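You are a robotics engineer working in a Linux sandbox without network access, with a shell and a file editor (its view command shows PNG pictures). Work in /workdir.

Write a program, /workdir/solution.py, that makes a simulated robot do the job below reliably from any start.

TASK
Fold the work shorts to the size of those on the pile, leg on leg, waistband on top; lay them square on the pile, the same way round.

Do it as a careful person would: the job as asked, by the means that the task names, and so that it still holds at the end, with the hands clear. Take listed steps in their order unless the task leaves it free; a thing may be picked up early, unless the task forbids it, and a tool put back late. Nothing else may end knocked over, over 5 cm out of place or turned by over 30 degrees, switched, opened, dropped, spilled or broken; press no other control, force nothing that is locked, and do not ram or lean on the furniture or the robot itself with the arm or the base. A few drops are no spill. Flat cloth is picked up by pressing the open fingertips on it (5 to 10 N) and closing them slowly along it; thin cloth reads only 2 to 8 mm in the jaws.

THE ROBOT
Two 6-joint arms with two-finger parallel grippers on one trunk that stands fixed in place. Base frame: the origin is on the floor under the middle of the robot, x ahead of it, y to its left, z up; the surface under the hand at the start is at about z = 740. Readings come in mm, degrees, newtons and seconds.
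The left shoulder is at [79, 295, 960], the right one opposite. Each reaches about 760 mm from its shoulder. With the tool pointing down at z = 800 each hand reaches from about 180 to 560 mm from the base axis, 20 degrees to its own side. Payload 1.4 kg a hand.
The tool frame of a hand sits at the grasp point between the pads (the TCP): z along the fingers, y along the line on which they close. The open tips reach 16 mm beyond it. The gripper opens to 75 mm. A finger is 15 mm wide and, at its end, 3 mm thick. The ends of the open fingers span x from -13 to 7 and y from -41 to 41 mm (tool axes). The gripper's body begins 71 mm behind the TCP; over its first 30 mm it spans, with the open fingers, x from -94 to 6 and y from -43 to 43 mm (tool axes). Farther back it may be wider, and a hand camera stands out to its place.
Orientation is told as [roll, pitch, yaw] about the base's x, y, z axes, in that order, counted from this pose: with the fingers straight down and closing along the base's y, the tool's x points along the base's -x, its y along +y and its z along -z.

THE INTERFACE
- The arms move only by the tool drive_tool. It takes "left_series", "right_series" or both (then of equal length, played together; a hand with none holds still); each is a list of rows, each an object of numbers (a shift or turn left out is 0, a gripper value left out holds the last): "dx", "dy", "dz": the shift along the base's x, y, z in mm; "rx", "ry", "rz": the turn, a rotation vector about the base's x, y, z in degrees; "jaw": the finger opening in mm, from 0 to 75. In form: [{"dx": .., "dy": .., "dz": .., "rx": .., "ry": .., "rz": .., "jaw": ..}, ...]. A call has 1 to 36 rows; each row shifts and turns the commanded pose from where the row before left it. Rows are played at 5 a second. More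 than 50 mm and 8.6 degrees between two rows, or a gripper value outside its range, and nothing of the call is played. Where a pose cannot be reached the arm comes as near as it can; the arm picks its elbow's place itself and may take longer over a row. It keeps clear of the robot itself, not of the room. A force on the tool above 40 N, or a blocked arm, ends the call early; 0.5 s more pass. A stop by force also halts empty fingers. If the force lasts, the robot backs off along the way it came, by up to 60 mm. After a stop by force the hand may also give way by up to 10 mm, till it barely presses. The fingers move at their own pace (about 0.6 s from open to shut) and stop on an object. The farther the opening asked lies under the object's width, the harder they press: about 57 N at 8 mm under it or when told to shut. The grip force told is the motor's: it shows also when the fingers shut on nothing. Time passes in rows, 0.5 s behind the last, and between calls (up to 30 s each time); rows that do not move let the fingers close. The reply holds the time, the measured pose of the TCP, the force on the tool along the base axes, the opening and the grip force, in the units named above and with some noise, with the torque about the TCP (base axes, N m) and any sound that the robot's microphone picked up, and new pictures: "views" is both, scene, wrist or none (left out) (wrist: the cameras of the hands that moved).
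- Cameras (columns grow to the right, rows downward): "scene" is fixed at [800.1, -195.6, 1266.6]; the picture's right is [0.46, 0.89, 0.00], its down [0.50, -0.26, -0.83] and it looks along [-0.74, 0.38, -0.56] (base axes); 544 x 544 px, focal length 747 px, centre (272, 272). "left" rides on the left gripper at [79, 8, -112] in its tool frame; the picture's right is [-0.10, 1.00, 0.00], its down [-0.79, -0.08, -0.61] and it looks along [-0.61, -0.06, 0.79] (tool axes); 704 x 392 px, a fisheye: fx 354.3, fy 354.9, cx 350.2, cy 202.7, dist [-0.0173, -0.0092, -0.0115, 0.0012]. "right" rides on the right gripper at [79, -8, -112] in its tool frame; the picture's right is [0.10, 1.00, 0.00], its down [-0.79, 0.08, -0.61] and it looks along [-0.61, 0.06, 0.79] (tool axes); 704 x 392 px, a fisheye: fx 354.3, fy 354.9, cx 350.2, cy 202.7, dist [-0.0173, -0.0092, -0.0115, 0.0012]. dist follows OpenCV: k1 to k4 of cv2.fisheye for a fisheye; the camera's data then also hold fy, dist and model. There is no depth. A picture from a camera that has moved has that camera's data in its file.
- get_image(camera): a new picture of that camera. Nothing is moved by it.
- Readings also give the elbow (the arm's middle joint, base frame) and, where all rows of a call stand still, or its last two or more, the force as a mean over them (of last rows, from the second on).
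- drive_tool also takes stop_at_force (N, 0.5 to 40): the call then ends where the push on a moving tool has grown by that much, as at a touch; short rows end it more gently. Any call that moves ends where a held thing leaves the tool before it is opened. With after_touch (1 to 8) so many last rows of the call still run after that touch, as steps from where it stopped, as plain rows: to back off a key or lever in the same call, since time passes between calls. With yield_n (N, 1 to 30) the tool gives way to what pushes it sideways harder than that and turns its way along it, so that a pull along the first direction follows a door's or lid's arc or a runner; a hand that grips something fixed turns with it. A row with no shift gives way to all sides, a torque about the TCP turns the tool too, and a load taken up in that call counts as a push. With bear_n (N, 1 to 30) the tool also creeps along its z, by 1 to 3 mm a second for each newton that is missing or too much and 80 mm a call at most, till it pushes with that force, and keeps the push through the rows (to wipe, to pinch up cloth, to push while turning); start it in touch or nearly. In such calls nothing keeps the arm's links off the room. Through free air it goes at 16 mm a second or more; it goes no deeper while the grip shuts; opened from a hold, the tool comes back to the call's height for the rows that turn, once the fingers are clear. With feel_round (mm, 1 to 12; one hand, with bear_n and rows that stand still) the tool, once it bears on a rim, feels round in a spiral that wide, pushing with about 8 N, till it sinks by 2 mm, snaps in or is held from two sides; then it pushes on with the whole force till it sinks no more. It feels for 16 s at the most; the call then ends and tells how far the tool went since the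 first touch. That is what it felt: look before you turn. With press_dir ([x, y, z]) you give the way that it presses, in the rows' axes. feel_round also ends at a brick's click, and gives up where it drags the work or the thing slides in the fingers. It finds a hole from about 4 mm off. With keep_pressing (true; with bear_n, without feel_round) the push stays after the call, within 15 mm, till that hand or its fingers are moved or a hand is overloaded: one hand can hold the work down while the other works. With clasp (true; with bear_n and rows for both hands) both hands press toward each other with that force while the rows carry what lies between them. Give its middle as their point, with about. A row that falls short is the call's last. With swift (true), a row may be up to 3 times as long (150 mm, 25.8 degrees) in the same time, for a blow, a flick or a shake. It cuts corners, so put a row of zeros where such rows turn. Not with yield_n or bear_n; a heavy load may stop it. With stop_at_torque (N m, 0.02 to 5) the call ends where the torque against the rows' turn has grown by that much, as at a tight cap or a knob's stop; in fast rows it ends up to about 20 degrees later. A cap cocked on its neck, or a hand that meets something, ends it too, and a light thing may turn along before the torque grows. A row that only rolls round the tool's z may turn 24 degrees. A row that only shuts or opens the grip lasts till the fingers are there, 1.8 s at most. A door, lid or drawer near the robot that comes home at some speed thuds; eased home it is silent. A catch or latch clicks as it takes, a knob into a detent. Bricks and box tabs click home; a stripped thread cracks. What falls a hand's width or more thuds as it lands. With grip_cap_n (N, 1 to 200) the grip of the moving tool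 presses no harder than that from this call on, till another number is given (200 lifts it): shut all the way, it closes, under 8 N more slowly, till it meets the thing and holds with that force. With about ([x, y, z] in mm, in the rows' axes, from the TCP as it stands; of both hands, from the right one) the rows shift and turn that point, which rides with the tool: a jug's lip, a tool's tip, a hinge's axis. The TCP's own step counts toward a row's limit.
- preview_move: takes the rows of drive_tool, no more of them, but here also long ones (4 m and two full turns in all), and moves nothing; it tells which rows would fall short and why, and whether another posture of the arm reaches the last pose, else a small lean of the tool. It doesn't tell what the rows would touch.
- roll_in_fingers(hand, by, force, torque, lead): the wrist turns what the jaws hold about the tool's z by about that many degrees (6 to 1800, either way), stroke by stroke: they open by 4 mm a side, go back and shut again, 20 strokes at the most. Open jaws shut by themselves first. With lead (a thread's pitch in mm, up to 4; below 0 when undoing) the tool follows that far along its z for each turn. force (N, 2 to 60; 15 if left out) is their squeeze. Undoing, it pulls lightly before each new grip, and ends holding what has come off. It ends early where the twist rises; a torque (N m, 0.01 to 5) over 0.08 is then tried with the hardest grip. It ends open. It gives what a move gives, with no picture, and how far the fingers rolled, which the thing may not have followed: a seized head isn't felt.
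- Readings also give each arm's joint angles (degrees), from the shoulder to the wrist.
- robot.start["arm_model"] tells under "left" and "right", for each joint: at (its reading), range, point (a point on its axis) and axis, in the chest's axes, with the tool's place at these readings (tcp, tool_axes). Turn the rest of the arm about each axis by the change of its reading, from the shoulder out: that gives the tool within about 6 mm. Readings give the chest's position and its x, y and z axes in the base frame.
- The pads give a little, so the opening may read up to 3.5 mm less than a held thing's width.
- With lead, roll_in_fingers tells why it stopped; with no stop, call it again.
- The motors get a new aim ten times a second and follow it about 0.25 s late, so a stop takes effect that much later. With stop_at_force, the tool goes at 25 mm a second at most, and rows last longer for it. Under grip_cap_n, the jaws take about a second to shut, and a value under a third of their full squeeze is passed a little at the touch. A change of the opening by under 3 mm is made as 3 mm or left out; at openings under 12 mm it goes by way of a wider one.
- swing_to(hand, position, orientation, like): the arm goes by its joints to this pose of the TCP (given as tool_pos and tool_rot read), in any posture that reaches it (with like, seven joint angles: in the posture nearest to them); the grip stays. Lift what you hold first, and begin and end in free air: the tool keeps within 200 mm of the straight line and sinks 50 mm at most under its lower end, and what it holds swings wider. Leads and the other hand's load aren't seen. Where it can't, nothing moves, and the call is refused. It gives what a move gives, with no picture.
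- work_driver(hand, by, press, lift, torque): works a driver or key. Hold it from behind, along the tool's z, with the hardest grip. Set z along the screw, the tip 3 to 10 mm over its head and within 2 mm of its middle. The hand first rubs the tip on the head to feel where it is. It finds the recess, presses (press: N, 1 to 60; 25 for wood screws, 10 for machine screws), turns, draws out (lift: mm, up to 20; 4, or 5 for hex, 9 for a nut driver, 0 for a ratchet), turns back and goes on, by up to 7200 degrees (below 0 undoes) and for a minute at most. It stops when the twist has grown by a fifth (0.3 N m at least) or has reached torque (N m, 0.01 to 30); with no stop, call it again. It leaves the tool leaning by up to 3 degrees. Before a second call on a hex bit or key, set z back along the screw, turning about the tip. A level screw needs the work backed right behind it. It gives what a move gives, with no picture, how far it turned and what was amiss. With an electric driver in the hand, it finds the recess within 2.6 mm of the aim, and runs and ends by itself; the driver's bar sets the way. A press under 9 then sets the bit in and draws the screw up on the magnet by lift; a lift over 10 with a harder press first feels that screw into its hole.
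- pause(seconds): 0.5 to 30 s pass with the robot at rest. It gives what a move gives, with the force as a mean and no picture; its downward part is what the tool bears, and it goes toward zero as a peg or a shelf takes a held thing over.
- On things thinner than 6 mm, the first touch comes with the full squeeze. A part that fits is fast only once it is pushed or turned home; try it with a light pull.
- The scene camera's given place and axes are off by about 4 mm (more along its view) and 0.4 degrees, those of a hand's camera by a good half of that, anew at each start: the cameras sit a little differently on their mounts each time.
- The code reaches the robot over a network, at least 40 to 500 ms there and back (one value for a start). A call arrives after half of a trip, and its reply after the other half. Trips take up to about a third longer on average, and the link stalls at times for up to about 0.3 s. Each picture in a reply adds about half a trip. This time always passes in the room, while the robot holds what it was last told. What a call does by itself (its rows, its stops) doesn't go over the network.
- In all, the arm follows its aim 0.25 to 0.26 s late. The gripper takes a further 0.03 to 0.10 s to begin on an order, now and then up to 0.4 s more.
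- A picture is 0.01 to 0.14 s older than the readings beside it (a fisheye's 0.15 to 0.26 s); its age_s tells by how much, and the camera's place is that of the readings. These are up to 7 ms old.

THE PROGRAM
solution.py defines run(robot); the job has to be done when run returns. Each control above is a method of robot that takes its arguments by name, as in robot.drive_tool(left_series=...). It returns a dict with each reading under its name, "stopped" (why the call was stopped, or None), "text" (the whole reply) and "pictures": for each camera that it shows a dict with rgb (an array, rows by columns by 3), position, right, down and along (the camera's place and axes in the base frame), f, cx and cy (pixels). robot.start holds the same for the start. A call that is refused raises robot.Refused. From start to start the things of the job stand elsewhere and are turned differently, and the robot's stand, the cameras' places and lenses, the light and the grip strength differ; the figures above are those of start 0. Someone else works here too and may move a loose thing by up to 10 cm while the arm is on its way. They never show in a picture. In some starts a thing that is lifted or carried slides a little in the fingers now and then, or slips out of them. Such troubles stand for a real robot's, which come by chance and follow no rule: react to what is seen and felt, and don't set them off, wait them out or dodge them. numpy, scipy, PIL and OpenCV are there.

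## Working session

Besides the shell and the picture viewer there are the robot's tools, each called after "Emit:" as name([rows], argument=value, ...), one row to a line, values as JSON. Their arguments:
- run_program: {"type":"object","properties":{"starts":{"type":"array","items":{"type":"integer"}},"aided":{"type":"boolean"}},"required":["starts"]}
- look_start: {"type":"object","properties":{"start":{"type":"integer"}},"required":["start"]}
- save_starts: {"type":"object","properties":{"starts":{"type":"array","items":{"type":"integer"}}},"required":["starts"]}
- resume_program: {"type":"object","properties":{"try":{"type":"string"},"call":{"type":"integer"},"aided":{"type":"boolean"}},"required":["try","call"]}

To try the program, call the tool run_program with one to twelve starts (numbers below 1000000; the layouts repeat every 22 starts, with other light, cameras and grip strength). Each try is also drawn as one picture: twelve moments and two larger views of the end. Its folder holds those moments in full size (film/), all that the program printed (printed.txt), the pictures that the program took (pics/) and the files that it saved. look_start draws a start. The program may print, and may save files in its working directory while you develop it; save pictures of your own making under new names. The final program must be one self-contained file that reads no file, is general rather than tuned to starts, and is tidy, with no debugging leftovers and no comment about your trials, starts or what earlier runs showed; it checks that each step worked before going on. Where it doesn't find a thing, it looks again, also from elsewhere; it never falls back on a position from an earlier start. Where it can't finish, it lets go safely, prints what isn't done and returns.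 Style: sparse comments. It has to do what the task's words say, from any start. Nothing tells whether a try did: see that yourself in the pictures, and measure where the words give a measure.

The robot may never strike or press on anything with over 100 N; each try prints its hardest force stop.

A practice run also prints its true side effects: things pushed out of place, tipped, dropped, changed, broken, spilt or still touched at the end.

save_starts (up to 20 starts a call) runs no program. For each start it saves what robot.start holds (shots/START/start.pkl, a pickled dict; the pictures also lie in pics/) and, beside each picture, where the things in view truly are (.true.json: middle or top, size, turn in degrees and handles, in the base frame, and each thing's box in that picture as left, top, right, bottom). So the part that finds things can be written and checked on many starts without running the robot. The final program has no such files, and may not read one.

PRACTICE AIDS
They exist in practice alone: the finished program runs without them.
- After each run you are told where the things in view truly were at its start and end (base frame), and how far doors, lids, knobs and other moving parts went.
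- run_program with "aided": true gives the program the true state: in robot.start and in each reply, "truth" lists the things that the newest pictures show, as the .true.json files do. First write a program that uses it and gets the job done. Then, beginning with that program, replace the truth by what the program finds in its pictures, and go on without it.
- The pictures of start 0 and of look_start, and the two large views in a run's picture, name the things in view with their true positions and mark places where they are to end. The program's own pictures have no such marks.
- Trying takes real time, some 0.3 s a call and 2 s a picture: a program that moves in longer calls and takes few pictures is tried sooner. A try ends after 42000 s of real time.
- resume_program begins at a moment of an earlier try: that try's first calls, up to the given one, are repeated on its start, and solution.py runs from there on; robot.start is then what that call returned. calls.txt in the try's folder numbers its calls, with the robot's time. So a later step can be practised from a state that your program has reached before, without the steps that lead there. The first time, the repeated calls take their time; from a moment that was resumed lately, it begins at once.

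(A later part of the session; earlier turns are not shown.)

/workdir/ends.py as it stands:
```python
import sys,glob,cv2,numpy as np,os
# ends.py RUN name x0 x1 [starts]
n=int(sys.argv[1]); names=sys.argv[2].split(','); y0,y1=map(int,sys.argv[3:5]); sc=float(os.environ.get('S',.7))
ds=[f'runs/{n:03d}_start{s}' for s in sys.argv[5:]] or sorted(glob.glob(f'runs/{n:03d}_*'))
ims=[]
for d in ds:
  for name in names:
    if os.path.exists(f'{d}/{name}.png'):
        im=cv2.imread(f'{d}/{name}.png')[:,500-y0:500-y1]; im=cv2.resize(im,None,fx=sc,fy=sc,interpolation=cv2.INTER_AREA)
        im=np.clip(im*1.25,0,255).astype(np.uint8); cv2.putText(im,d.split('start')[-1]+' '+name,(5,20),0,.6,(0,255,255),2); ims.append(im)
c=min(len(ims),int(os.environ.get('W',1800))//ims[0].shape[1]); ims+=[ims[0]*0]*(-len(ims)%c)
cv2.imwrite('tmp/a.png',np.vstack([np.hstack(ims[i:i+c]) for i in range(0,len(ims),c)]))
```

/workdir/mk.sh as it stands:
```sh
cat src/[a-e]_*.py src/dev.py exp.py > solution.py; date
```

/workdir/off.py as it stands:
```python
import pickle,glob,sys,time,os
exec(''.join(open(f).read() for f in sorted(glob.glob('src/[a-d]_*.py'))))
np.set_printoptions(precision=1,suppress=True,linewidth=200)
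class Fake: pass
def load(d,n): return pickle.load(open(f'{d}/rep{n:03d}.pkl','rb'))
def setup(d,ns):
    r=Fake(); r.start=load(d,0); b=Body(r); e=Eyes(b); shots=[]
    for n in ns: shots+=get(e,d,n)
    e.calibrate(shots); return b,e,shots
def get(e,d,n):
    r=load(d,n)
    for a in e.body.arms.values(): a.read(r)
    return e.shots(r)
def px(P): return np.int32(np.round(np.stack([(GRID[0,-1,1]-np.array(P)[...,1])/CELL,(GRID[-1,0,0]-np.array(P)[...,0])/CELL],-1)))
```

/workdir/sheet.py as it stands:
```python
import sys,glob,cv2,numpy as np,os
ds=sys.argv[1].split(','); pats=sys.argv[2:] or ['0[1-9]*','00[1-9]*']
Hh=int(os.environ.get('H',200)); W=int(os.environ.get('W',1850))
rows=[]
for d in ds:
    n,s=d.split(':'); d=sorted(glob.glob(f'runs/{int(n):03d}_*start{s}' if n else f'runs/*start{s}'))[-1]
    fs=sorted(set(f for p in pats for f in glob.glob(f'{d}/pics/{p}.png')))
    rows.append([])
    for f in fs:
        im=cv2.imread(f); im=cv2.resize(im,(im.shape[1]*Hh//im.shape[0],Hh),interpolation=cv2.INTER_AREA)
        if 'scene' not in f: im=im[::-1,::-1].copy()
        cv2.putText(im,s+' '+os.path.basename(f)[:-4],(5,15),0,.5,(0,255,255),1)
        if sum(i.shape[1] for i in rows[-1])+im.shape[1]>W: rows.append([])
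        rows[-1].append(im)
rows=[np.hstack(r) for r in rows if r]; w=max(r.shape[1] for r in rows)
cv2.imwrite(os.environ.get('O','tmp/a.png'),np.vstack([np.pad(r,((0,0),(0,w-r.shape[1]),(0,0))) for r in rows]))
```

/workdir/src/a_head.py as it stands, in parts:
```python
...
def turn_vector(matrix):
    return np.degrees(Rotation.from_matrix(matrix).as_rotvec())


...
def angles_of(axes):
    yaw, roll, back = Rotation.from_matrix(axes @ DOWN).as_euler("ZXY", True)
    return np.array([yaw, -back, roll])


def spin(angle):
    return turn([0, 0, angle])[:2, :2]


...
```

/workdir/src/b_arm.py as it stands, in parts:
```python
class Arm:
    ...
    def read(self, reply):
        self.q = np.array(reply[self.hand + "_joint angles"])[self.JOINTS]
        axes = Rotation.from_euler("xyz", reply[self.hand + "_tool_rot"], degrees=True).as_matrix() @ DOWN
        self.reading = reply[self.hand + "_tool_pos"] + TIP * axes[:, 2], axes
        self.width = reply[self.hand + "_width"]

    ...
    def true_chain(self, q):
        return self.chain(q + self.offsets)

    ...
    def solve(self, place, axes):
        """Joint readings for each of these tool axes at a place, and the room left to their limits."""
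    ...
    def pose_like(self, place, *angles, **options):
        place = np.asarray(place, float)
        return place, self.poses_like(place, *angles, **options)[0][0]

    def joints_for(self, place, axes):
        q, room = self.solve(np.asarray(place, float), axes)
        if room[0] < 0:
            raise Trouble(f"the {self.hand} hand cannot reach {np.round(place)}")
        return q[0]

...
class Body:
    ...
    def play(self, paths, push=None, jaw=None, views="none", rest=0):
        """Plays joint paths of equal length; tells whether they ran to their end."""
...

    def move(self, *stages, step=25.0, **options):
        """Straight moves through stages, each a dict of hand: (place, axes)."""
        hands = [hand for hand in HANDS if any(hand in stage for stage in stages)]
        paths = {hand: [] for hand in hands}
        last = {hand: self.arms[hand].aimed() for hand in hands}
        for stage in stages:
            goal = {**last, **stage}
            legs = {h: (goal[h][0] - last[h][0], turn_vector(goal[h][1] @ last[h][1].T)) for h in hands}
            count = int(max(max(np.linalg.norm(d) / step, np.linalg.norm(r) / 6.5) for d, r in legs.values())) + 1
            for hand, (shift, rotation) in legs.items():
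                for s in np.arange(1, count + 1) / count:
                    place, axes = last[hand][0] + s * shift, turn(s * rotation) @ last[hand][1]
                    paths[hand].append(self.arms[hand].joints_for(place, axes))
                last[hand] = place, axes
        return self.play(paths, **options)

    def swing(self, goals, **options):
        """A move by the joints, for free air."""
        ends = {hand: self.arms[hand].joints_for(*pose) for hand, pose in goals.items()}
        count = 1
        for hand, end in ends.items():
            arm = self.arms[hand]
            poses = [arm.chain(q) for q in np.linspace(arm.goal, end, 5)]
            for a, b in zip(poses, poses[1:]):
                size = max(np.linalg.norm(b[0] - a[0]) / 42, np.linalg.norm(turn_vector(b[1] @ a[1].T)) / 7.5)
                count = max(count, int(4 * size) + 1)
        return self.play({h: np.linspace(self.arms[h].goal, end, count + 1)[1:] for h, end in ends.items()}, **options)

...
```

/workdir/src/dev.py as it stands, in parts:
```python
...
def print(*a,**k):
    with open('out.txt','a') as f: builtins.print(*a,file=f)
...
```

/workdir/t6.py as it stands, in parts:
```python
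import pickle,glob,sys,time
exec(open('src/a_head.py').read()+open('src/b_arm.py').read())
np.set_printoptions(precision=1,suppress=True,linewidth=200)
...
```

```bash
cd /workdir && python3 - <<'E'
s=open('src/b_arm.py').read()
a=s.index('    def move('); b=s.index('    def swing(')
s=s[:a]+'''    def move(self, *stages, step=25.0, **options):
        """Straight moves of the fingertips through stages, each a dict of hand: (place, axes)."""
        paths = {hand: [arm.goal] for hand, arm in self.arms.items() if any(hand in stage for stage in stages)}
        for stage in stages:
            legs, count = {}, 1
            for hand, path in paths.items():
                arm = self.arms[hand]
                end = arm.joints_for(*stage[hand]) if hand in stage else path[-1]
                (p0, r0, _), (p1, r1, _) = arm.true_chain(path[-1]), arm.true_chain(end)
                legs[hand] = np.r_[path[-1], p0], np.r_[end, p1]
                count = max(count, int(max(np.linalg.norm(p1 - p0) / step, np.linalg.norm(turn_vector(r1 @ r0.T)) / 6.5)) + 1)
            for hand, leg in legs.items():
                for state in np.linspace(*leg, count + 1)[1:]:
                    q, room = self.arms[hand].solve(state[6:], self.arms[hand].true_chain(state[:6])[1])
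                    paths[hand].append(q[0] if room[0] >= 0 else state[:6])
        return self.play({hand: path[1:] for hand, path in paths.items()}, **options)

'''+s[b:]
open('src/b_arm.py','w').write(s)
E
sh mk.sh && python3 dry.py 15 3 | cut -c1-150 | sed -n '19,60p;95,130p'
```

```text
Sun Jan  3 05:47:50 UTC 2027
PLAN {'right': ([280.0, -110.0, 1046.0], [7.0, 3.0, 24.0]), 'left': ([649.0, -11.0, 968.0], [1.0, 52.0, -18.0])}
PLAN {'right': ([335.0, -300.0, 1046.0], [49.0, -3.0, -24.0]), 'left': ([622.0, -51.0, 958.0], [23.0, 46.0, -30.0])}
  play 23 gap 49 158 clear 46
PLAN {'right': ([335.0, -300.0, 1016.0], [45.0, -6.0, -18.0]), 'left': ([621.0, -51.0, 923.0], [19.0, 46.0, -24.0])}
PLAN {'right': ([306.0, -204.0, 975.0], [36.0, -3.0, -6.0]), 'left': ([617.0, 21.0, 904.0], [18.0, 46.0, -6.0])}
PLAN {'right': ([288.0, -140.0, 929.0], [32.0, -9.0, 0.0]), 'left': ([614.0, 68.0, 879.0], [19.0, 43.0, 0.0])}
  play 13 gap 98 98 clear 73
PLAN {'right': ([268.0, -76.0, 864.0], [29.0, -9.0, -5.0]), 'left': ([608.0, 113.0, 838.0], [15.0, 43.0, -5.0])}
PLAN {'right': ([252.0, -22.0, 800.0], [26.0, -9.0, -15.0]), 'left': ([602.0, 151.0, 793.0], [12.0, 43.0, -15.0])}
PLAN {'right': ([240.0, 20.0, 760.0], [24.0, -9.0, -19.0]), 'left': ([596.0, 179.0, 760.0], [10.0, 43.0, -25.0])}
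  play 13 gap 78 78 clear 13
PLAN {'right': ([232.0, 46.0, 768.0], [23.0, -9.0, -20.0]), 'left': ([592.0, 196.0, 768.0], [9.0, 43.0, -20.0])}
PLAN {'right': ([229.0, 58.0, 840.0], [22.0, -9.0, -4.0]), 'left': ([590.0, 204.0, 840.0], [8.0, 43.0, -10.0])}
  play 6 gap 63 72 clear 16
  play 9 gap 87 256 clear 66
  play 14 gap 243 422 clear 131
half [176.   40.8] 24.0 1
PLAN {'right': ([417.0, -9.0, 744.0], [-66.0, -0.0, 0.0])}
  play 14 gap 236 236 clear 95
  play 3 gap 241 252 clear 87
  play 3 gap 254 257 clear 77
  play 4 gap 242 242 clear 84
PLAN {'right': ([417.0, -29.0, 894.0], [-66.0, -0.0, 5.0])}
PLAN {'right': ([417.0, -69.0, 1056.0], [-66.0, -0.0, 20.0])}
  play 16 gap 231 316 clear 124
PLAN {'right': ([534.0, -544.0, 1044.0], [-96.0, -0.0, 40.0])}
  play 20 gap 338 542 clear 205
PLAN {'right': ([524.0, -543.0, 1010.0], [-96.0, -0.0, 40.0])}
PLAN {'right': ([424.0, -532.0, 950.0], [-96.0, -0.0, 30.0])}
PLAN {'right': ([355.0, -525.0, 912.0], [-96.0, -0.0, 30.0])}
  play 12 gap 542 546 clear 157
PLAN {'right': ([285.0, -518.0, 859.0], [-96.0, -0.0, 30.0])}
PLAN {'right': ([236.0, -513.0, 817.0], [-96.0, -0.0, 30.0])}
PLAN {'right': ([206.0, -509.0, 797.0], [-96.0, -0.0, 30.0])}
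  play 11 gap 546 550 clear 28
PLAN {'right': ([176.0, -506.0, 812.0], [-96.0, -0.0, 30.0])}
PLAN {'right': ([176.0, -506.0, 882.0], [-96.0, -0.0, 10.0])}
  play 6 gap 549 549 clear 16
  play 16 gap 210 210 clear 54
REL [[-72.0, 800.0], [-6.0, 170.0], [459.0, 338.0], [417.0, 729.0], [438.0, 535.0]] want [202,-174]x2 [278,-54]x2 [278,143] (315, -536) (315, -536)
START 3 [190. -20.]
  play 8 gap 141 228 clear 126
  play 14 gap 235 235 clear 96
  play 3 gap 240 252 clear 87
  play 3 gap 253 257 clear 77
  play 3 gap 242 242 clear 87
PLAN {'right': ([417.0, -29.0, 894.0], [-66.0, -0.0, 5.0])}
PLAN {'right': ([417.0, -69.0, 1046.0], [-66.0, -0.0, 20.0])}
  play 15 gap 230 313 clear 124
PLAN {'right': ([675.0, -547.0, 1034.0], [-95.0, -0.0, 58.0])}
  play 22 gap 334 540 clear 224
PLAN {'right': ([665.0, -546.0, 1000.0], [-95.0, -0.0, 52.0])}
PLAN {'right': ([565.0, -537.0, 940.0], [-95.0, -0.0, 30.0])}
PLAN {'right': ([496.0, -531.0, 904.0], [-95.0, -0.0, 30.0])}
  play 12 gap 540 542 clear 210
PLAN {'right': ([426.0, -525.0, 854.0], [-95.0, -0.0, 30.0])}
PLAN {'right': ([376.0, -521.0, 817.0], [-95.0, -0.0, 30.0])}
PLAN {'right': ([346.0, -518.0, 797.0], [-95.0, -0.0, 30.0])}
  play 11 gap 542 546 clear 103
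PLAN {'right': ([316.0, -516.0, 812.0], [-95.0, -0.0, 30.0])}
PLAN {'right': ([316.0, -516.0, 882.0], [-95.0, -0.0, 10.0])}
  play 6 gap 545 545 clear 89
  play 16 gap 192 192 clear 101
REL [[-189.0, 798.0], [-134.0, 167.0], [334.0, 327.0], [299.0, 719.0], [317.0, 525.0]] want [202,-174]x2 [278,-54]x2 [278,143] (446, -542) (446, -542)
```

Emit:
run_program(starts=[2,14,15,8,5,3], aided=true)

```text
start 2: the program ran to its end; ended at 124 s after 38 calls; force stops 0; side effects: none; picture: runs/012_start2/film.png
truly, at the start (base frame, mm): work shorts middle [428.0, -20.0, 743.0], its own corners (two of the hem, then the upper outer ends) [[190.0, 297.0, 747.0], [190.0, -337.0, 746.0], [670.0, -218.0, 747.0], [669.0, 175.0, 751.0]], the middle of its top edge [670.0, -20.0, 742.0], 100% lying open; folded work shorts middle [338.0, -514.0, 764.0], turned -86.0 degrees; folded work shorts middle [343.0, -507.0, 748.0], turned -88.0 degrees
truly, at the end (base frame, mm): work shorts middle [369.0, -487.0, 792.0], its own corners (two of the hem, then the upper outer ends) [[474.0, -387.0, 765.0], [451.0, -517.0, 773.0], [519.0, -565.0, 781.0], [508.0, -536.0, 761.0]], the middle of its top edge [479.0, -403.0, 825.0], 22% lying open; folded work shorts middle [338.0, -514.0, 764.0], turned -86.0 degrees; folded work shorts middle [343.0, -507.0, 748.0], turned -88.0 degrees

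start 14: the program ran to its end; ended at 117 s after 38 calls; force stops 0; side effects: none; picture: runs/012_start14/film.png
truly, at the start (base frame, mm): work shorts middle [428.0, -20.0, 743.0], its own corners (two of the hem, then the upper outer ends) [[190.0, 297.0, 747.0], [190.0, -337.0, 746.0], [670.0, -218.0, 747.0], [669.0, 175.0, 751.0]], the middle of its top edge [670.0, -20.0, 742.0], 100% lying open
truly, at the end (base frame, mm): work shorts middle [500.0, -468.0, 779.0], its own corners (two of the hem, then the upper outer ends) [[379.0, -287.0, 744.0], [525.0, -561.0, 783.0], [586.0, -608.0, 753.0], [671.0, -333.0, 747.0]], the middle of its top edge [638.0, -439.0, 791.0], 35% lying open; folded work shorts middle [426.0, -531.0, 764.0], turned -88.0 degrees; folded work shorts middle [431.0, -525.0, 748.0], turned -91.0 degrees

start 15: the program ran to its end; ended at 128 s after 38 calls; force stops 0; side effects: none; picture: runs/012_start15/film.png
truly, at the start (base frame, mm): work shorts middle [428.0, -20.0, 743.0], its own corners (two of the hem, then the upper outer ends) [[190.0, 297.0, 747.0], [190.0, -337.0, 746.0], [670.0, -218.0, 747.0], [669.0, 175.0, 751.0]], the middle of its top edge [670.0, -20.0, 742.0], 100% lying open; folded work shorts middle [315.0, -536.0, 764.0], turned -96.0 degrees
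truly, at the end (base frame, mm): work shorts middle [462.0, 0.0, 749.0], its own corners (two of the hem, then the upper outer ends) [[267.0, 14.0, 742.0], [303.0, -243.0, 742.0], [678.0, 31.0, 756.0], [694.0, 60.0, 746.0]], the middle of its top edge [597.0, 203.0, 752.0], 45% lying open; folded work shorts middle [315.0, -536.0, 764.0], turned -96.0 degrees; folded work shorts middle [321.0, -530.0, 748.0], turned -99.0 degrees

start 8: the program ran to its end; ended at 136 s after 38 calls; force stops 0; side effects: none; picture: runs/012_start8/film.png
truly, at the start (base frame, mm): work shorts middle [428.0, -20.0, 743.0], its own corners (two of the hem, then the upper outer ends) [[190.0, 297.0, 747.0], [190.0, -337.0, 746.0], [670.0, -218.0, 747.0], [669.0, 175.0, 751.0]], the middle of its top edge [670.0, -20.0, 742.0], 100% lying open; folded work shorts middle [372.0, -511.0, 764.0], turned -86.0 degrees; folded work shorts middle [378.0, -504.0, 748.0], turned -89.0 degrees
truly, at the end (base frame, mm): work shorts middle [380.0, -503.0, 788.0], its own corners (two of the hem, then the upper outer ends) [[473.0, -572.0, 775.0], [444.0, -575.0, 773.0], [525.0, -584.0, 776.0], [507.0, -581.0, 764.0]], the middle of its top edge [539.0, -401.0, 763.0], 25% lying open; folded work shorts middle [372.0, -511.0, 764.0], turned -86.0 degrees; folded work shorts middle [378.0, -504.0, 748.0], turned -89.0 degrees

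start 5: the program ran to its end; ended at 130 s after 38 calls; force stops 0; side effects: none; picture: runs/012_start5/film.png
truly, at the start (base frame, mm): work shorts middle [428.0, -20.0, 743.0], its own corners (two of the hem, then the upper outer ends) [[190.0, 297.0, 747.0], [190.0, -337.0, 746.0], [670.0, -218.0, 747.0], [669.0, 175.0, 751.0]], the middle of its top edge [670.0, -20.0, 742.0], 100% lying open; folded work shorts middle [372.0, -531.0, 764.0], turned -76.0 degrees; folded work shorts middle [376.0, -524.0, 748.0], turned -78.0 degrees
truly, at the end (base frame, mm): work shorts middle [447.0, -453.0, 777.0], its own corners (two of the hem, then the upper outer ends) [[312.0, -277.0, 754.0], [481.0, -527.0, 784.0], [551.0, -596.0, 748.0], [628.0, -327.0, 748.0]], the middle of its top edge [567.0, -410.0, 766.0], 37% lying open; folded work shorts middle [372.0, -531.0, 764.0], turned -76.0 degrees; folded work shorts middle [376.0, -524.0, 748.0], turned -78.0 degrees

start 3: the program ran to its end; ended at 117 s after 38 calls; force stops 0; side effects: none; picture: runs/012_start3/film.png
truly, at the start (base frame, mm): work shorts middle [428.0, -20.0, 743.0], its own corners (two of the hem, then the upper outer ends) [[190.0, 297.0, 747.0], [190.0, -337.0, 746.0], [670.0, -218.0, 747.0], [669.0, 175.0, 751.0]], the middle of its top edge [670.0, -20.0, 742.0], 100% lying open
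truly, at the end (base frame, mm): work shorts middle [478.0, -530.0, 787.0], its own corners (two of the hem, then the upper outer ends) [[559.0, -642.0, 763.0], [546.0, -573.0, 777.0], [592.0, -630.0, 770.0], [595.0, -613.0, 743.0]], the middle of its top edge [644.0, -448.0, 760.0], 24% lying open; folded work shorts middle [446.0, -542.0, 764.0], turned -95.0 degrees; folded work shorts middle [452.0, -536.0, 748.0], turned -98.0 degrees
```

```bash
cd /workdir; S=.45 python3 ends.py 12 half 300 -350 && cp tmp/a.png tmp/b.png && S=.45 python3 ends.py 12 end -180 -830 && python3 -c "
import cv2,numpy as np
cv2.imwrite('tmp/a.png',np.vstack([cv2.imread('tmp/b.png'),cv2.imread('tmp/a.png')]))"; for s in 14 15 2 3 5 8; do echo == $s; grep -E '!!|^half|REL' runs/012_start$s/out.txt | cut -c1-200; grep -B1 '^half' runs/012_start$s/out.txt | head -1; grep -A2 -E '^#(17|29|30) ' runs/012_start$s/out.txt | grep -E ' w[0-9]' | cut -c1-140; done
```

```text
== 14
half [163.   33.3] 22.668498016466465 1.0
REL [[101.0, 230.0], [237.0, -48.0], [296.0, -98.0], [391.0, 174.0], [354.0, 70.0]] want [202,-174]x2 [278,-54]x2 [278,143] [426.0, -531.0, 764.0] [426.0, -531.0, 764.0]
   T [[265, -232, 742], [285, -247, 756], [678, 47, 744], [613, 90, 741]] neck [598 217 746] top 764.0 open 0.52
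    r [251.4 -16.9 739.8] err[ 0.7  1.7 -2.3][ 0.7 -0.5  0.3] F[0.8, -0.1, 9.1] w4.3 g9.0
    l [637.6 -27.8 748.9] err[ 1.8 -5.9  7. ][-0.5 -0.7 -0.4] F[-4.7, 1.8, 12.1] w7.3 g13.5
    r [394.2 -25.1 739.7] err[-8.4 -3.4 -4.3][-0.8  1.2 -0. ] F[-0.9, 0.1, 9.9] w74.9 g0.2
    r [396.6 -24.4 739.7] err[-6.  -2.7 -4.3][-0.5  0.8 -0.2] F[0.8, 2.3, 8.2] w3.1 g58.2
== 15
half [183.8  47.5] 21.70962990413966 0.785
REL [[34.0, 527.0], [96.0, 275.0], [441.0, 587.0], [454.0, 617.0], [342.0, 749.0]] want [202,-174]x2 [278,-54]x2 [278,143] [315.0, -536.0, 764.0] [315.0, -536.0, 764.0]
   T [[262, 11, 742], [299, -253, 742], [690, 39, 757], [695, 63, 745]] neck [599 206 748] top 781.0 open 0.47
    r [242.1 -15.6 743.1] err[1.7 0.8 1.2][ 0.1 -0.5  0.5] F[-1.1, -2.1, 11.4] w2.0 g54.3
    l [632.6 -10.5 744.5] err[-2.8  1.1  2.5][0.3 0.5 0.4] F[-1.3, -0.7, 10.3] w7.2 g14.1
    r [419.4 -10.6 749.4] err[-3.1  1.   5.4][ 0.4  0.6 -0.3] F[-1.1, 0.0, 11.2] w54.8 g0.1
    r [415.5  -9.5 751.8] err[-7.   2.   7.8][ 0.7  1.5 -0.2] F[0.3, -0.5, 4.4] w20.8 g5.9
== 2
half [213.   -0.6] 31.93883083400013 0.5625
REL [[284.0, 102.0], [252.0, -26.0], [316.0, -79.0], [307.0, -49.0], [287.0, 86.0]] want [202,-174]x2 [278,-54]x2 [278,143] [338.0, -514.0, 764.0] [338.0, -514.0, 764.0]
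   T [[291, 251, 746], [369, -270, 748], [706, 88, 746], [643, 43, 742]] neck [587 211 742] top 791.0 open 0.59
    r [262.6 -17.5 741.1] err[ 4.5  1.1 -0.9][ 0.1 -1.3  0.6] F[1.0, -0.5, 11.0] w0.0 g38.7
    l [647.6 -27.6 759.1] err[ 4.6 -8.8 17.1][-1.3 -1.5 -0.3] F[-9.2, 3.4, 12.1] w7.2 g20.5
    r [457.5 -16.8 744. ] err[-0.9 -0.9 -0. ][-0.4 -0.1 -0.1] F[-2.1, -0.1, 9.0] w75.0 g0.0
    r [469.  -10.4 742.8] err[10.5  5.6 -1.2][ 1.2 -2.4 -0.7] F[-3.2, -1.9, 9.0] w4.0 g49.9
== 3
half [168.1  58.5] 19.324246554440478 0.986046511627907
REL [[260.0, -105.0], [241.0, -37.0], [292.0, -90.0], [294.0, -73.0], [328.0, 96.0]] want [202,-174]x2 [278,-54]x2 [278,143] [446.0, -542.0, 764.0] [446.0, -542.0, 764.0]
   T [[279, -226, 741], [276, -230, 755], [683, 43, 743], [631, 85, 741]] neck [611 216 745] top 777.0 open 0.5
    r [235.8 -22.7 737.5] err[ 0.  -2.9 -4.5][-0.6 -0.6  0.8] F[3.0, 0.1, 9.7] w4.2 g8.3
    l [631.9 -20.3 745.9] err[ 0.4 -0.7  3.8][-0.1 -0.1  0.2] F[-6.4, 2.9, 10.9] w7.4 g18.0
    r [398.4 -13.5 739.1] err[-5.6 -3.6 -4.9][-0.9  1.1  0.2] F[0.1, -0.5, 7.3] w74.8 g0.2
    r [398.4 -10.7 739.3] err[-5.6 -0.9 -4.7][-0.1  1.1  0.2] F[0.6, 0.0, 8.8] w7.0 g21.4
== 5
half [149.9  45.6] 20.278213777205956 1.0
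REL [[142.0, 246.0], [246.0, -37.0], [297.0, -121.0], [437.0, 121.0], [357.0, 55.0]] want [202,-174]x2 [278,-54]x2 [278,143] [372.0, -531.0, 764.0] [372.0, -531.0, 764.0]
   T [[252, -228, 742], [277, -245, 757], [677, 36, 746], [593, 100, 741]] neck [596 209 747] top 768.0 open 0.52
    r [257.4 -20.3 740.8] err[ 0.5  0.7 -1.2][ 0.2 -0.3  0.4] F[0.3, 0.2, 10.0] w6.6 g5.4
    l [625.7 -17.9 741. ] err[-1.3  3.2 -1.1][0.3 0.5 0.4] F[-5.7, 2.7, 10.6] w7.7 g15.2
    r [379.4 -23.4 741.9] err[-7.6 -4.3 -2.1][-0.8  0.9  0.1] F[-0.7, -0.2, 8.6] w75.0 g0.0
    r [381.3 -22.1 741.3] err[-5.7 -3.  -2.7][-0.5  0.4  0.1] F[-2.0, -2.5, 9.7] w3.3 g49.9
== 8
half [145.9  55.7] 18.568397306441977 0.990909090909091
REL [[235.0, -83.0], [206.0, -84.0], [287.0, -98.0], [269.0, -94.0], [313.0, 83.0]] want [202,-174]x2 [278,-54]x2 [278,143] [372.0, -511.0, 764.0] [372.0, -511.0, 764.0]
   T [[254, -238, 742], [257, -244, 752], [665, 30, 758], [643, 36, 742]] neck [587 202 746] top 768.0 open 0.51
    r [263.3 -19.8 739.6] err[ 0.7 -0.  -2.4][ 0.1 -0.4  0.4] F[2.0, 0.6, 9.1] w4.8 g7.0
    l [629.  -17.1 740.8] err[-3.7  1.1 -1.1][0.3 0.7 0. ] F[-3.7, 1.5, 8.4] w7.0 g17.8
    r [377.4 -21.2 742. ] err[-3.4 -4.9 -2. ][-0.9  0.6 -0.2] F[-0.4, -0.3, 8.7] w74.5 g0.1
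    r [380.  -18.  742.9] err[-0.9 -1.7 -1.1][ 0.1  0.3 -0.5] F[-2.0, -0.5, 11.0] w8.5 g25.1
```

View /workdir/tmp/a.png

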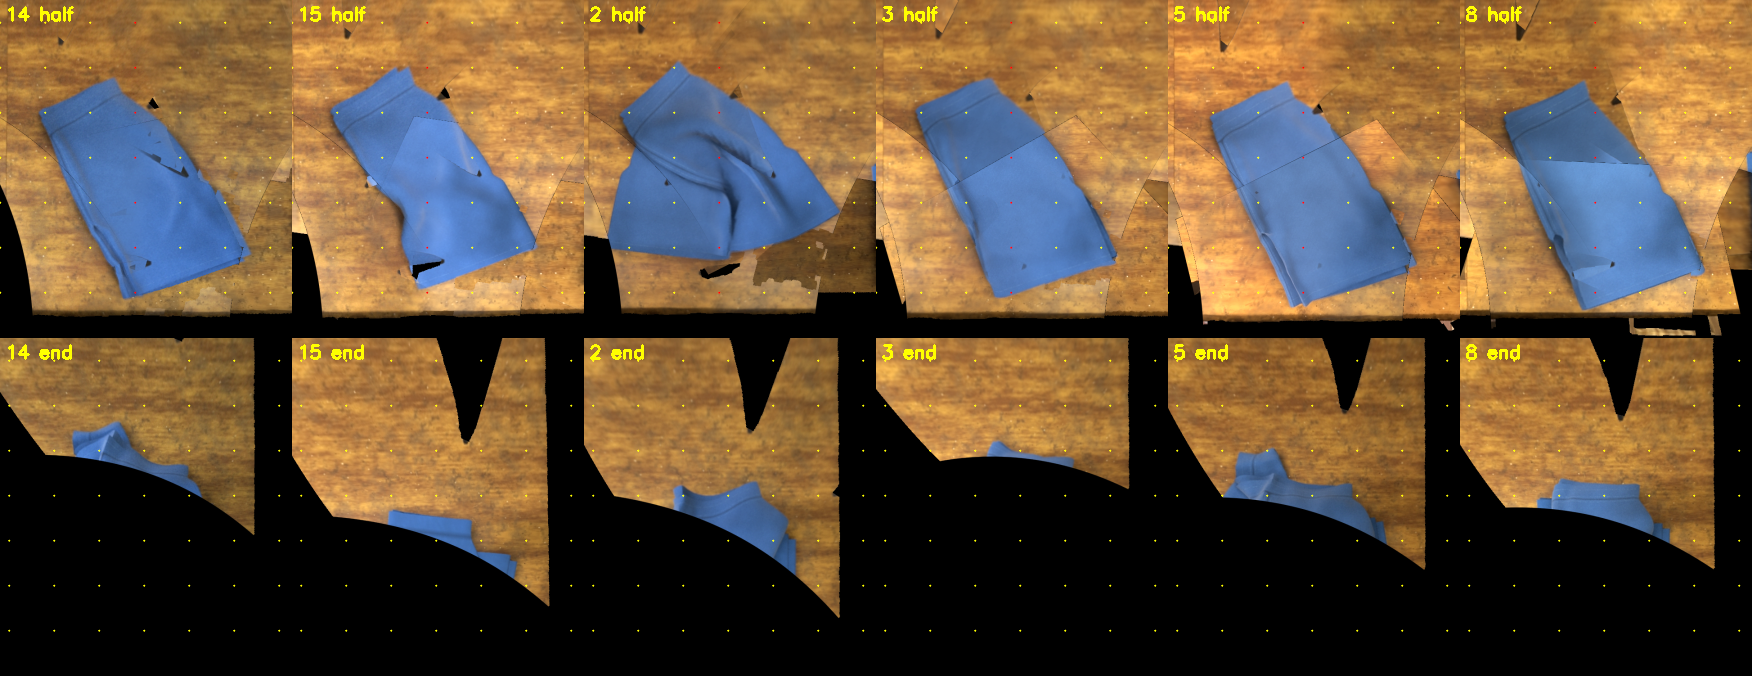

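```bash
cd /workdir && ls runs/012_start8/pics/*.png | xargs -n1 basename | tr '\n' ' '; H=230 python3 sheet.py 12:8,12:3 '03[7-9]_right' '04*_right' '04*_left' '05*t'
```

```text
000_left.png 000_right.png 000_scene.png 001_left.png 001_right.png 002_left.png 002_right.png 002_scene.png 003_left.png 003_right.png 004_right.png 008_right.png 009_right.png 016_left.png 016_right.png 016_scene.png 019_left.png 019_right.png 021_left.png 021_right.png 024_left.png 024_right.png 024_scene.png 025_left.png 025_right.png 025_scene.png 026_left.png 026_right.png 026_scene.png 027_left.png 027_right.png 029_left.png 029_right.png 029_scene.png 030_left.png 030_right.png 030_scene.png 031_left.png 031_right.png 035_right.png 037_right.png 040_right.png 040_scene.png 041_right.png 041_scene.png 042_right.png 042_scene.png 043_right.png 043_scene.png 044_right.png 046_left.png 046_right.png 046_scene.png 
```

View /workdir/tmp/a.png

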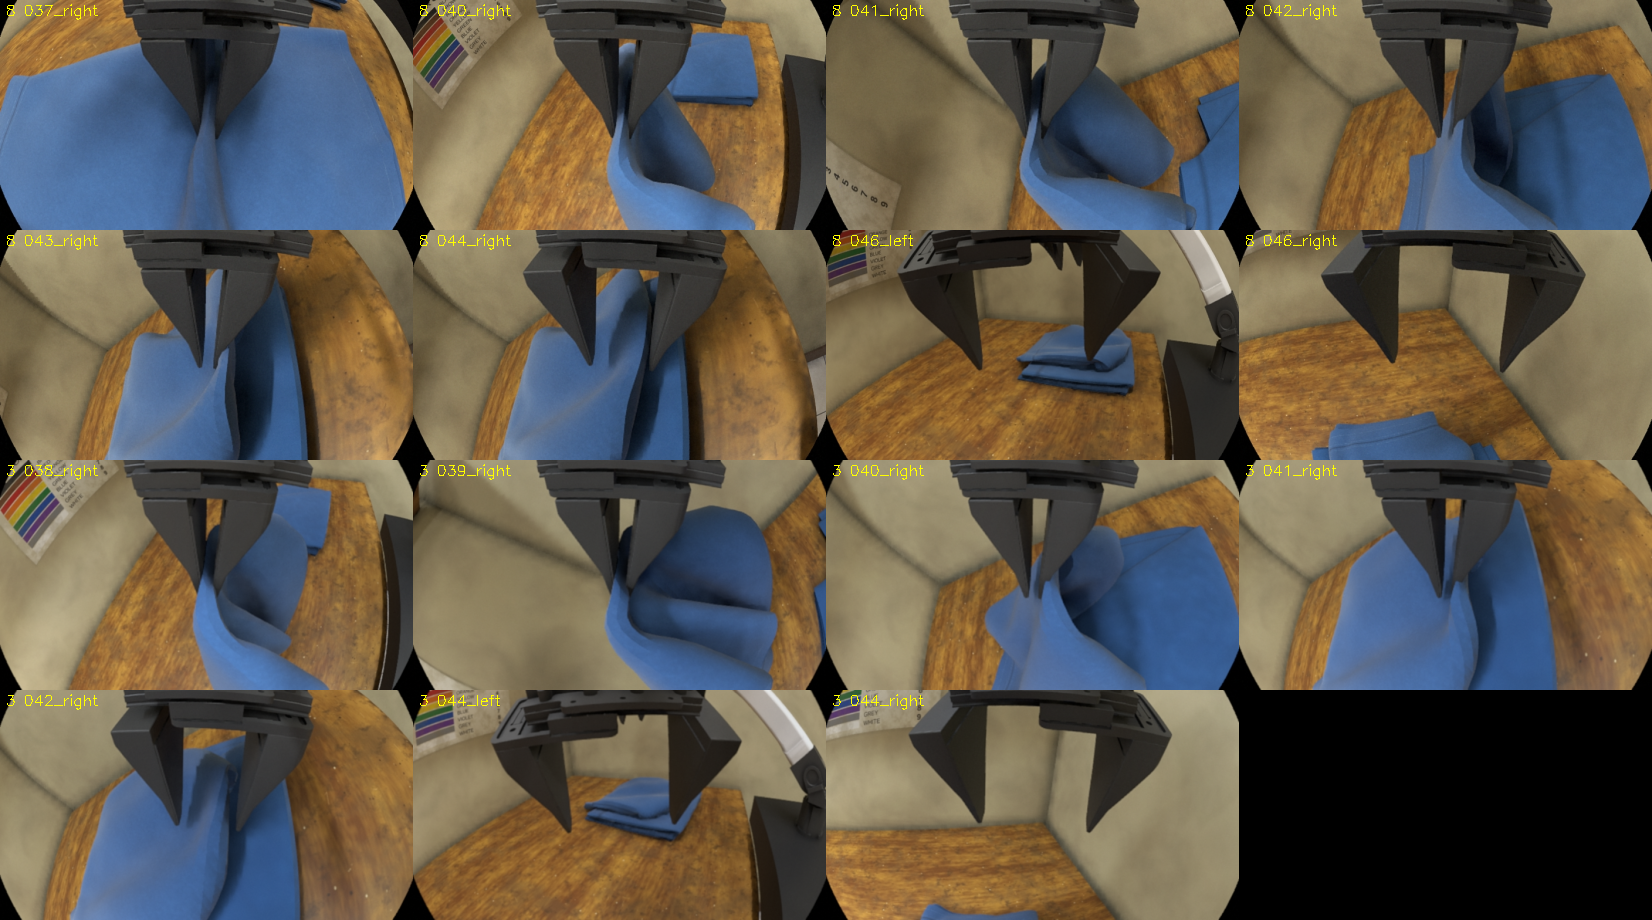

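```bash
cd /workdir && for s in 5 8; do grep -v PLAN runs/012_start$s/out.txt | grep -A3 -E '^#(18|19|20|21) ' | cut -c1-150; done;  H=200 python3 sheet.py 12:2,12:15,12:3,12:8 '01[6-9]_right' '02[01]_right' '02[2-4]_left'
```

```text
#18 t 58.3 real 308 rows 4 gap 27 
    l [629.2 -17.2 762.6] err[ 2.1  3.8 -9.5][ 0.2 -0.2  0.7] F[-2.3, -0.3, -3.0] w7.5 g14.6
    r [258.5 -18.7 770.2] err[ 1.6  2.2 -1.8][ 0.5 -0.1  0.4] F[0.5, -1.7, -3.0] w3.3 g50.2
   T [[177, 234, 756], [188, -269, 755], [670, -180, 750], [661, 143, 754]] neck [664 -12 786] top 797.0 open 0.86
#19 t 64.0 real 382 rows 22 gap 119 
    l [607.7 -74.3 955.8] err[ 2.6 -9.  -2.3][-1.2 -0.7 -0.7] F[3.9, -3.3, 0.2] w6.8 g10.7
    r [ 336.1 -296.5 1027.8] err[ 1.   3.4 -2.6][ 0.8  0.1 -0.3] F[3.8, 2.9, 2.2] w3.3 g49.9
   T [[273, -369, 784], [319, -398, 784], [635, -90, 790], [588, -47, 795]] neck [634 -44 968] top 1043.0 open 0.16
#20 t 68.4 real 429 rows 12 gap 76 
    l [591.3  52.9 871.2] err[-2.3 -2.1 -7.7][-0.3  0.7 -0.3] F[7.0, -6.2, 0.7] w6.6 g10.5
    r [ 288.5 -141.1  919.9] err[ 1.  -1.2  1.1][-0.2 -0.6  0.7] F[0.8, -0.2, 0.9] w3.3 g49.8
   T [[234, -280, 742], [259, -302, 756], [664, -30, 743], [583, 44, 743]] neck [623  69 889] top 939.0 open 0.31
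#21 t 73.0 real 486 rows 13 gap 67 
    l [568.3 168.9 760.1] err[-5.3  0.4 -0. ][0.3 1.3 0. ] F[0.9, -2.2, 1.9] w6.8 g11.1
    r [240.8  21.1 762.4] err[0.9 1.1 2.4][ 0.6 -0.   0.7] F[-3.4, -6.7, 1.0] w3.3 g50.3
   T [[252, -228, 742], [277, -244, 758], [676, 37, 745], [593, 100, 741]] neck [603 191 779] top 792.0 open 0.49
#18 t 58.9 real 375 rows 4 gap 39 
    l [631.6 -16.7 761.7] err[ -1.1   1.5 -10.3][0.1 0.2 0.3] F[-1.3, 0.8, -3.4] w6.5 g15.0
    r [265.5 -17.9 770.2] err[ 2.8  1.9 -1.8][ 0.5 -0.6  0.3] F[-0.4, -0.9, -2.7] w4.5 g6.7
   T [[173, 232, 743], [178, -268, 743], [664, -179, 746], [658, 136, 751]] neck [659 -19 783] top 800.0 open 0.85
#19 t 65.0 real 466 rows 24 gap 140 
    l [602.9 -73.1 951.7] err[-0.8 -6.7 -6.3][-0.6  0.1 -0.9] F[7.5, -5.5, 0.7] w6.2 g14.5
    r [ 338.1 -296.7 1035.8] err[ 3.3  3.3 -2.2][0.7 0.1 0.1] F[3.3, 2.4, 0.7] w4.5 g6.6
   T [[305, -348, 777], [300, -369, 784], [607, -84, 794], [574, -67, 788]] neck [617 -51 963] top 1066.0 open 0.13
#20 t 69.3 real 528 rows 13 gap 95 
    l [590.8  50.1 869.7] err[-2.1 -4.4 -9.2][-0.2  0.8 -0.4] F[8.1, -6.0, 0.2] w6.2 g13.2
    r [ 289.3 -141.6  925.4] err[ 1.9 -1.4  1.3][-0.2 -0.8  0.8] F[0.8, -0.4, -0.6] w4.5 g6.3
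   T [[247, -291, 741], [248, -299, 748], [643, -24, 745], [619, -13, 741]] neck [610  62 890] top 959.0 open 0.26
#21 t 73.6 real 600 rows 13 gap 72 
    l [567.5 170.9 757.1] err[-5.9  2.5 -2.9][0.9 1.9 0.4] F[-0.3, -0.1, 3.5] w6.2 g13.8
    r [239.9  22.8 760.9] err[0.  3.  0.8][ 1.1 -0.   0.6] F[-2.2, -4.9, -0.4] w4.5 g6.5
   T [[254, -238, 742], [257, -243, 752], [665, 31, 757], [643, 36, 742]] neck [591 187 775] top 791.0 open 0.48
```

View /workdir/tmp/a.png

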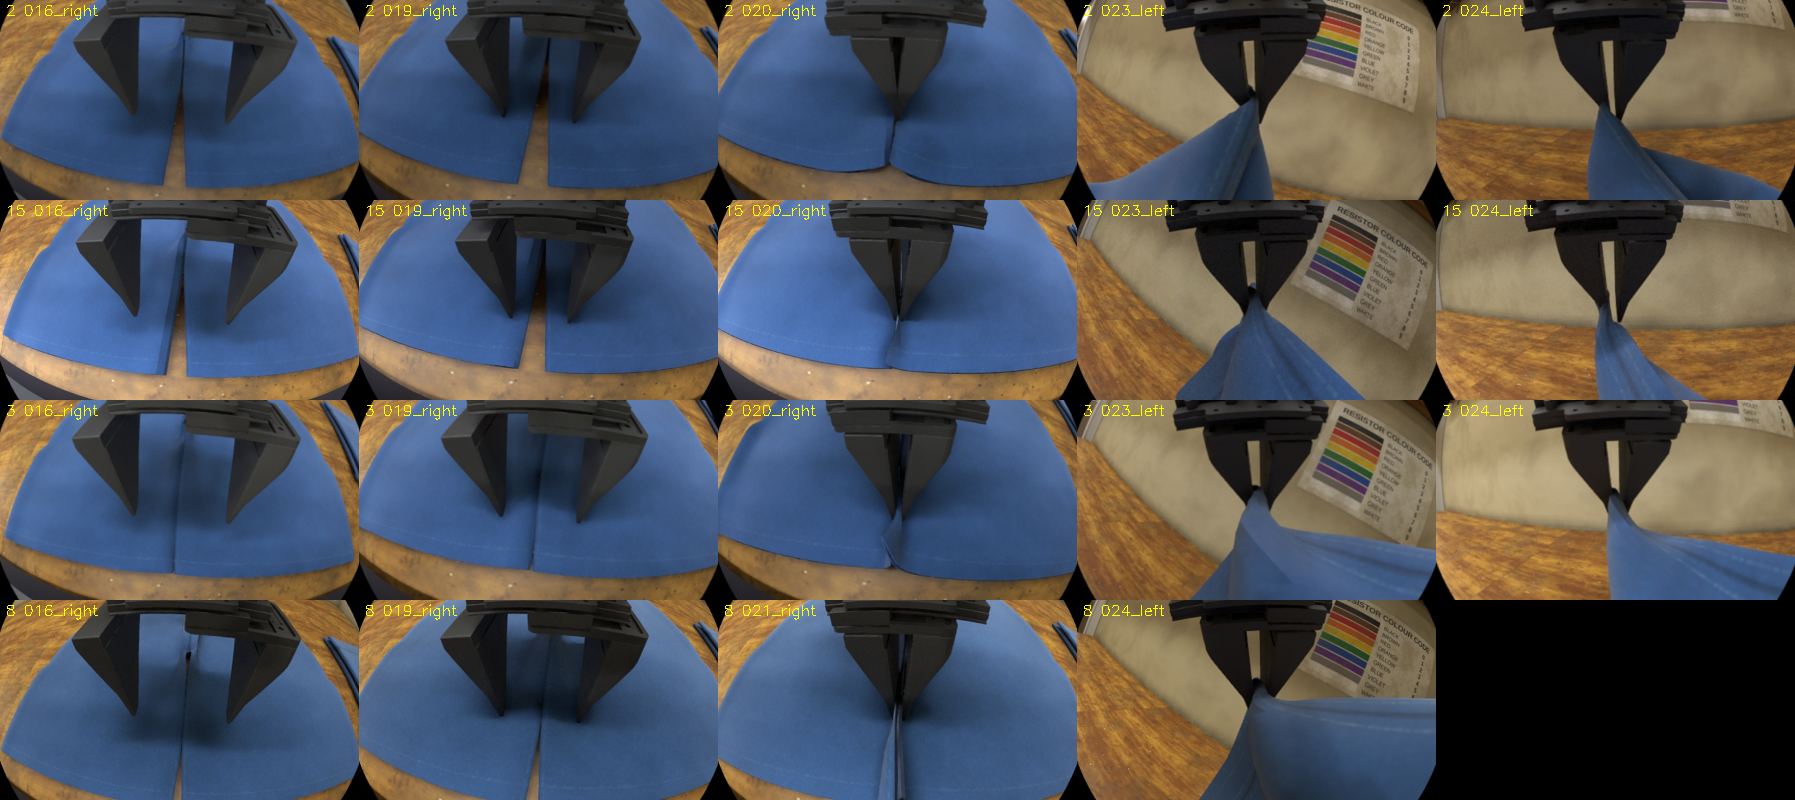

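```bash
cd /workdir && cat > t12.py <<'E'
exec(open('off.py').read())
r=Fake(); r.start=pickle.load(open('shots/2/start.pkl','rb')); b=Body(r); a=b.arms['left']
for psi,z,az in ((0,800,-72),(15,800,-72),(-15,800,-75),(25,900,-58),(25,1010,-45),(10,1010,-50)):
    print('psi',psi,'z',z,end=': ')
    for d in (660,690,710,730,745,755,765,775,785):
        p=np.r_[a.base+spin(az)@[d,0],z]
        try: print(d,angles_of(a.pose_like(p,psi-90,49,45,width=30,costs=(1.5,1.5,.3))[1]).round().astype(int),end=' ')
        except Trouble: break
    print()
E
python3 t12.py
```

```text
psi 0 z 800: 660 [-90  49  21] 690 [-90  49  27] 710 [-90  52  27] 730 [-90  55  33] 745 [-98  58  45] 755 [-98  61  45] 765 [-102   61   63] 
psi 15 z 800: 660 [-75  49  21] 690 [-75  49  27] 710 [-75  55  27] 730 [-75  61  27] 745 [-87  61  39] 755 [-87  67  39] 765 [-91  70  57] 
psi -15 z 800: 660 [-105   49   21] 690 [-105   49   21] 710 [-105   52   21] 730 [-105   61   21] 745 [-113   67   33] 755 [-117   64   81] 765 [-117   64   81] 
psi 25 z 900: 660 [-65  49  45] 690 [-65  49  45] 710 [-65  52  57] 730 [-69  55  63] 745 [-73  58  57] 755 [-73  61  63] 765 [-81  58  75] 775 [-85  61  75] 
psi 25 z 1010: 660 [-65  49  45] 690 [-65  49  51] 710 [-65  49  63] 730 [-65  52  69] 745 [-69  52  75] 755 [-69  52  87] 765 [-69  58  87] 775 [-73  61  87] 785 [  83 -128   87] 
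psi 10 z 1010: 660 [-80  49  45] 690 [-80  49  45] 710 [-80  49  51] 730 [-80  49  63] 745 [-80  52  69] 755 [-80  52  75] 765 [-84  52  81] 775 [-84  55  87] 785 [  76 -131   87] 
```

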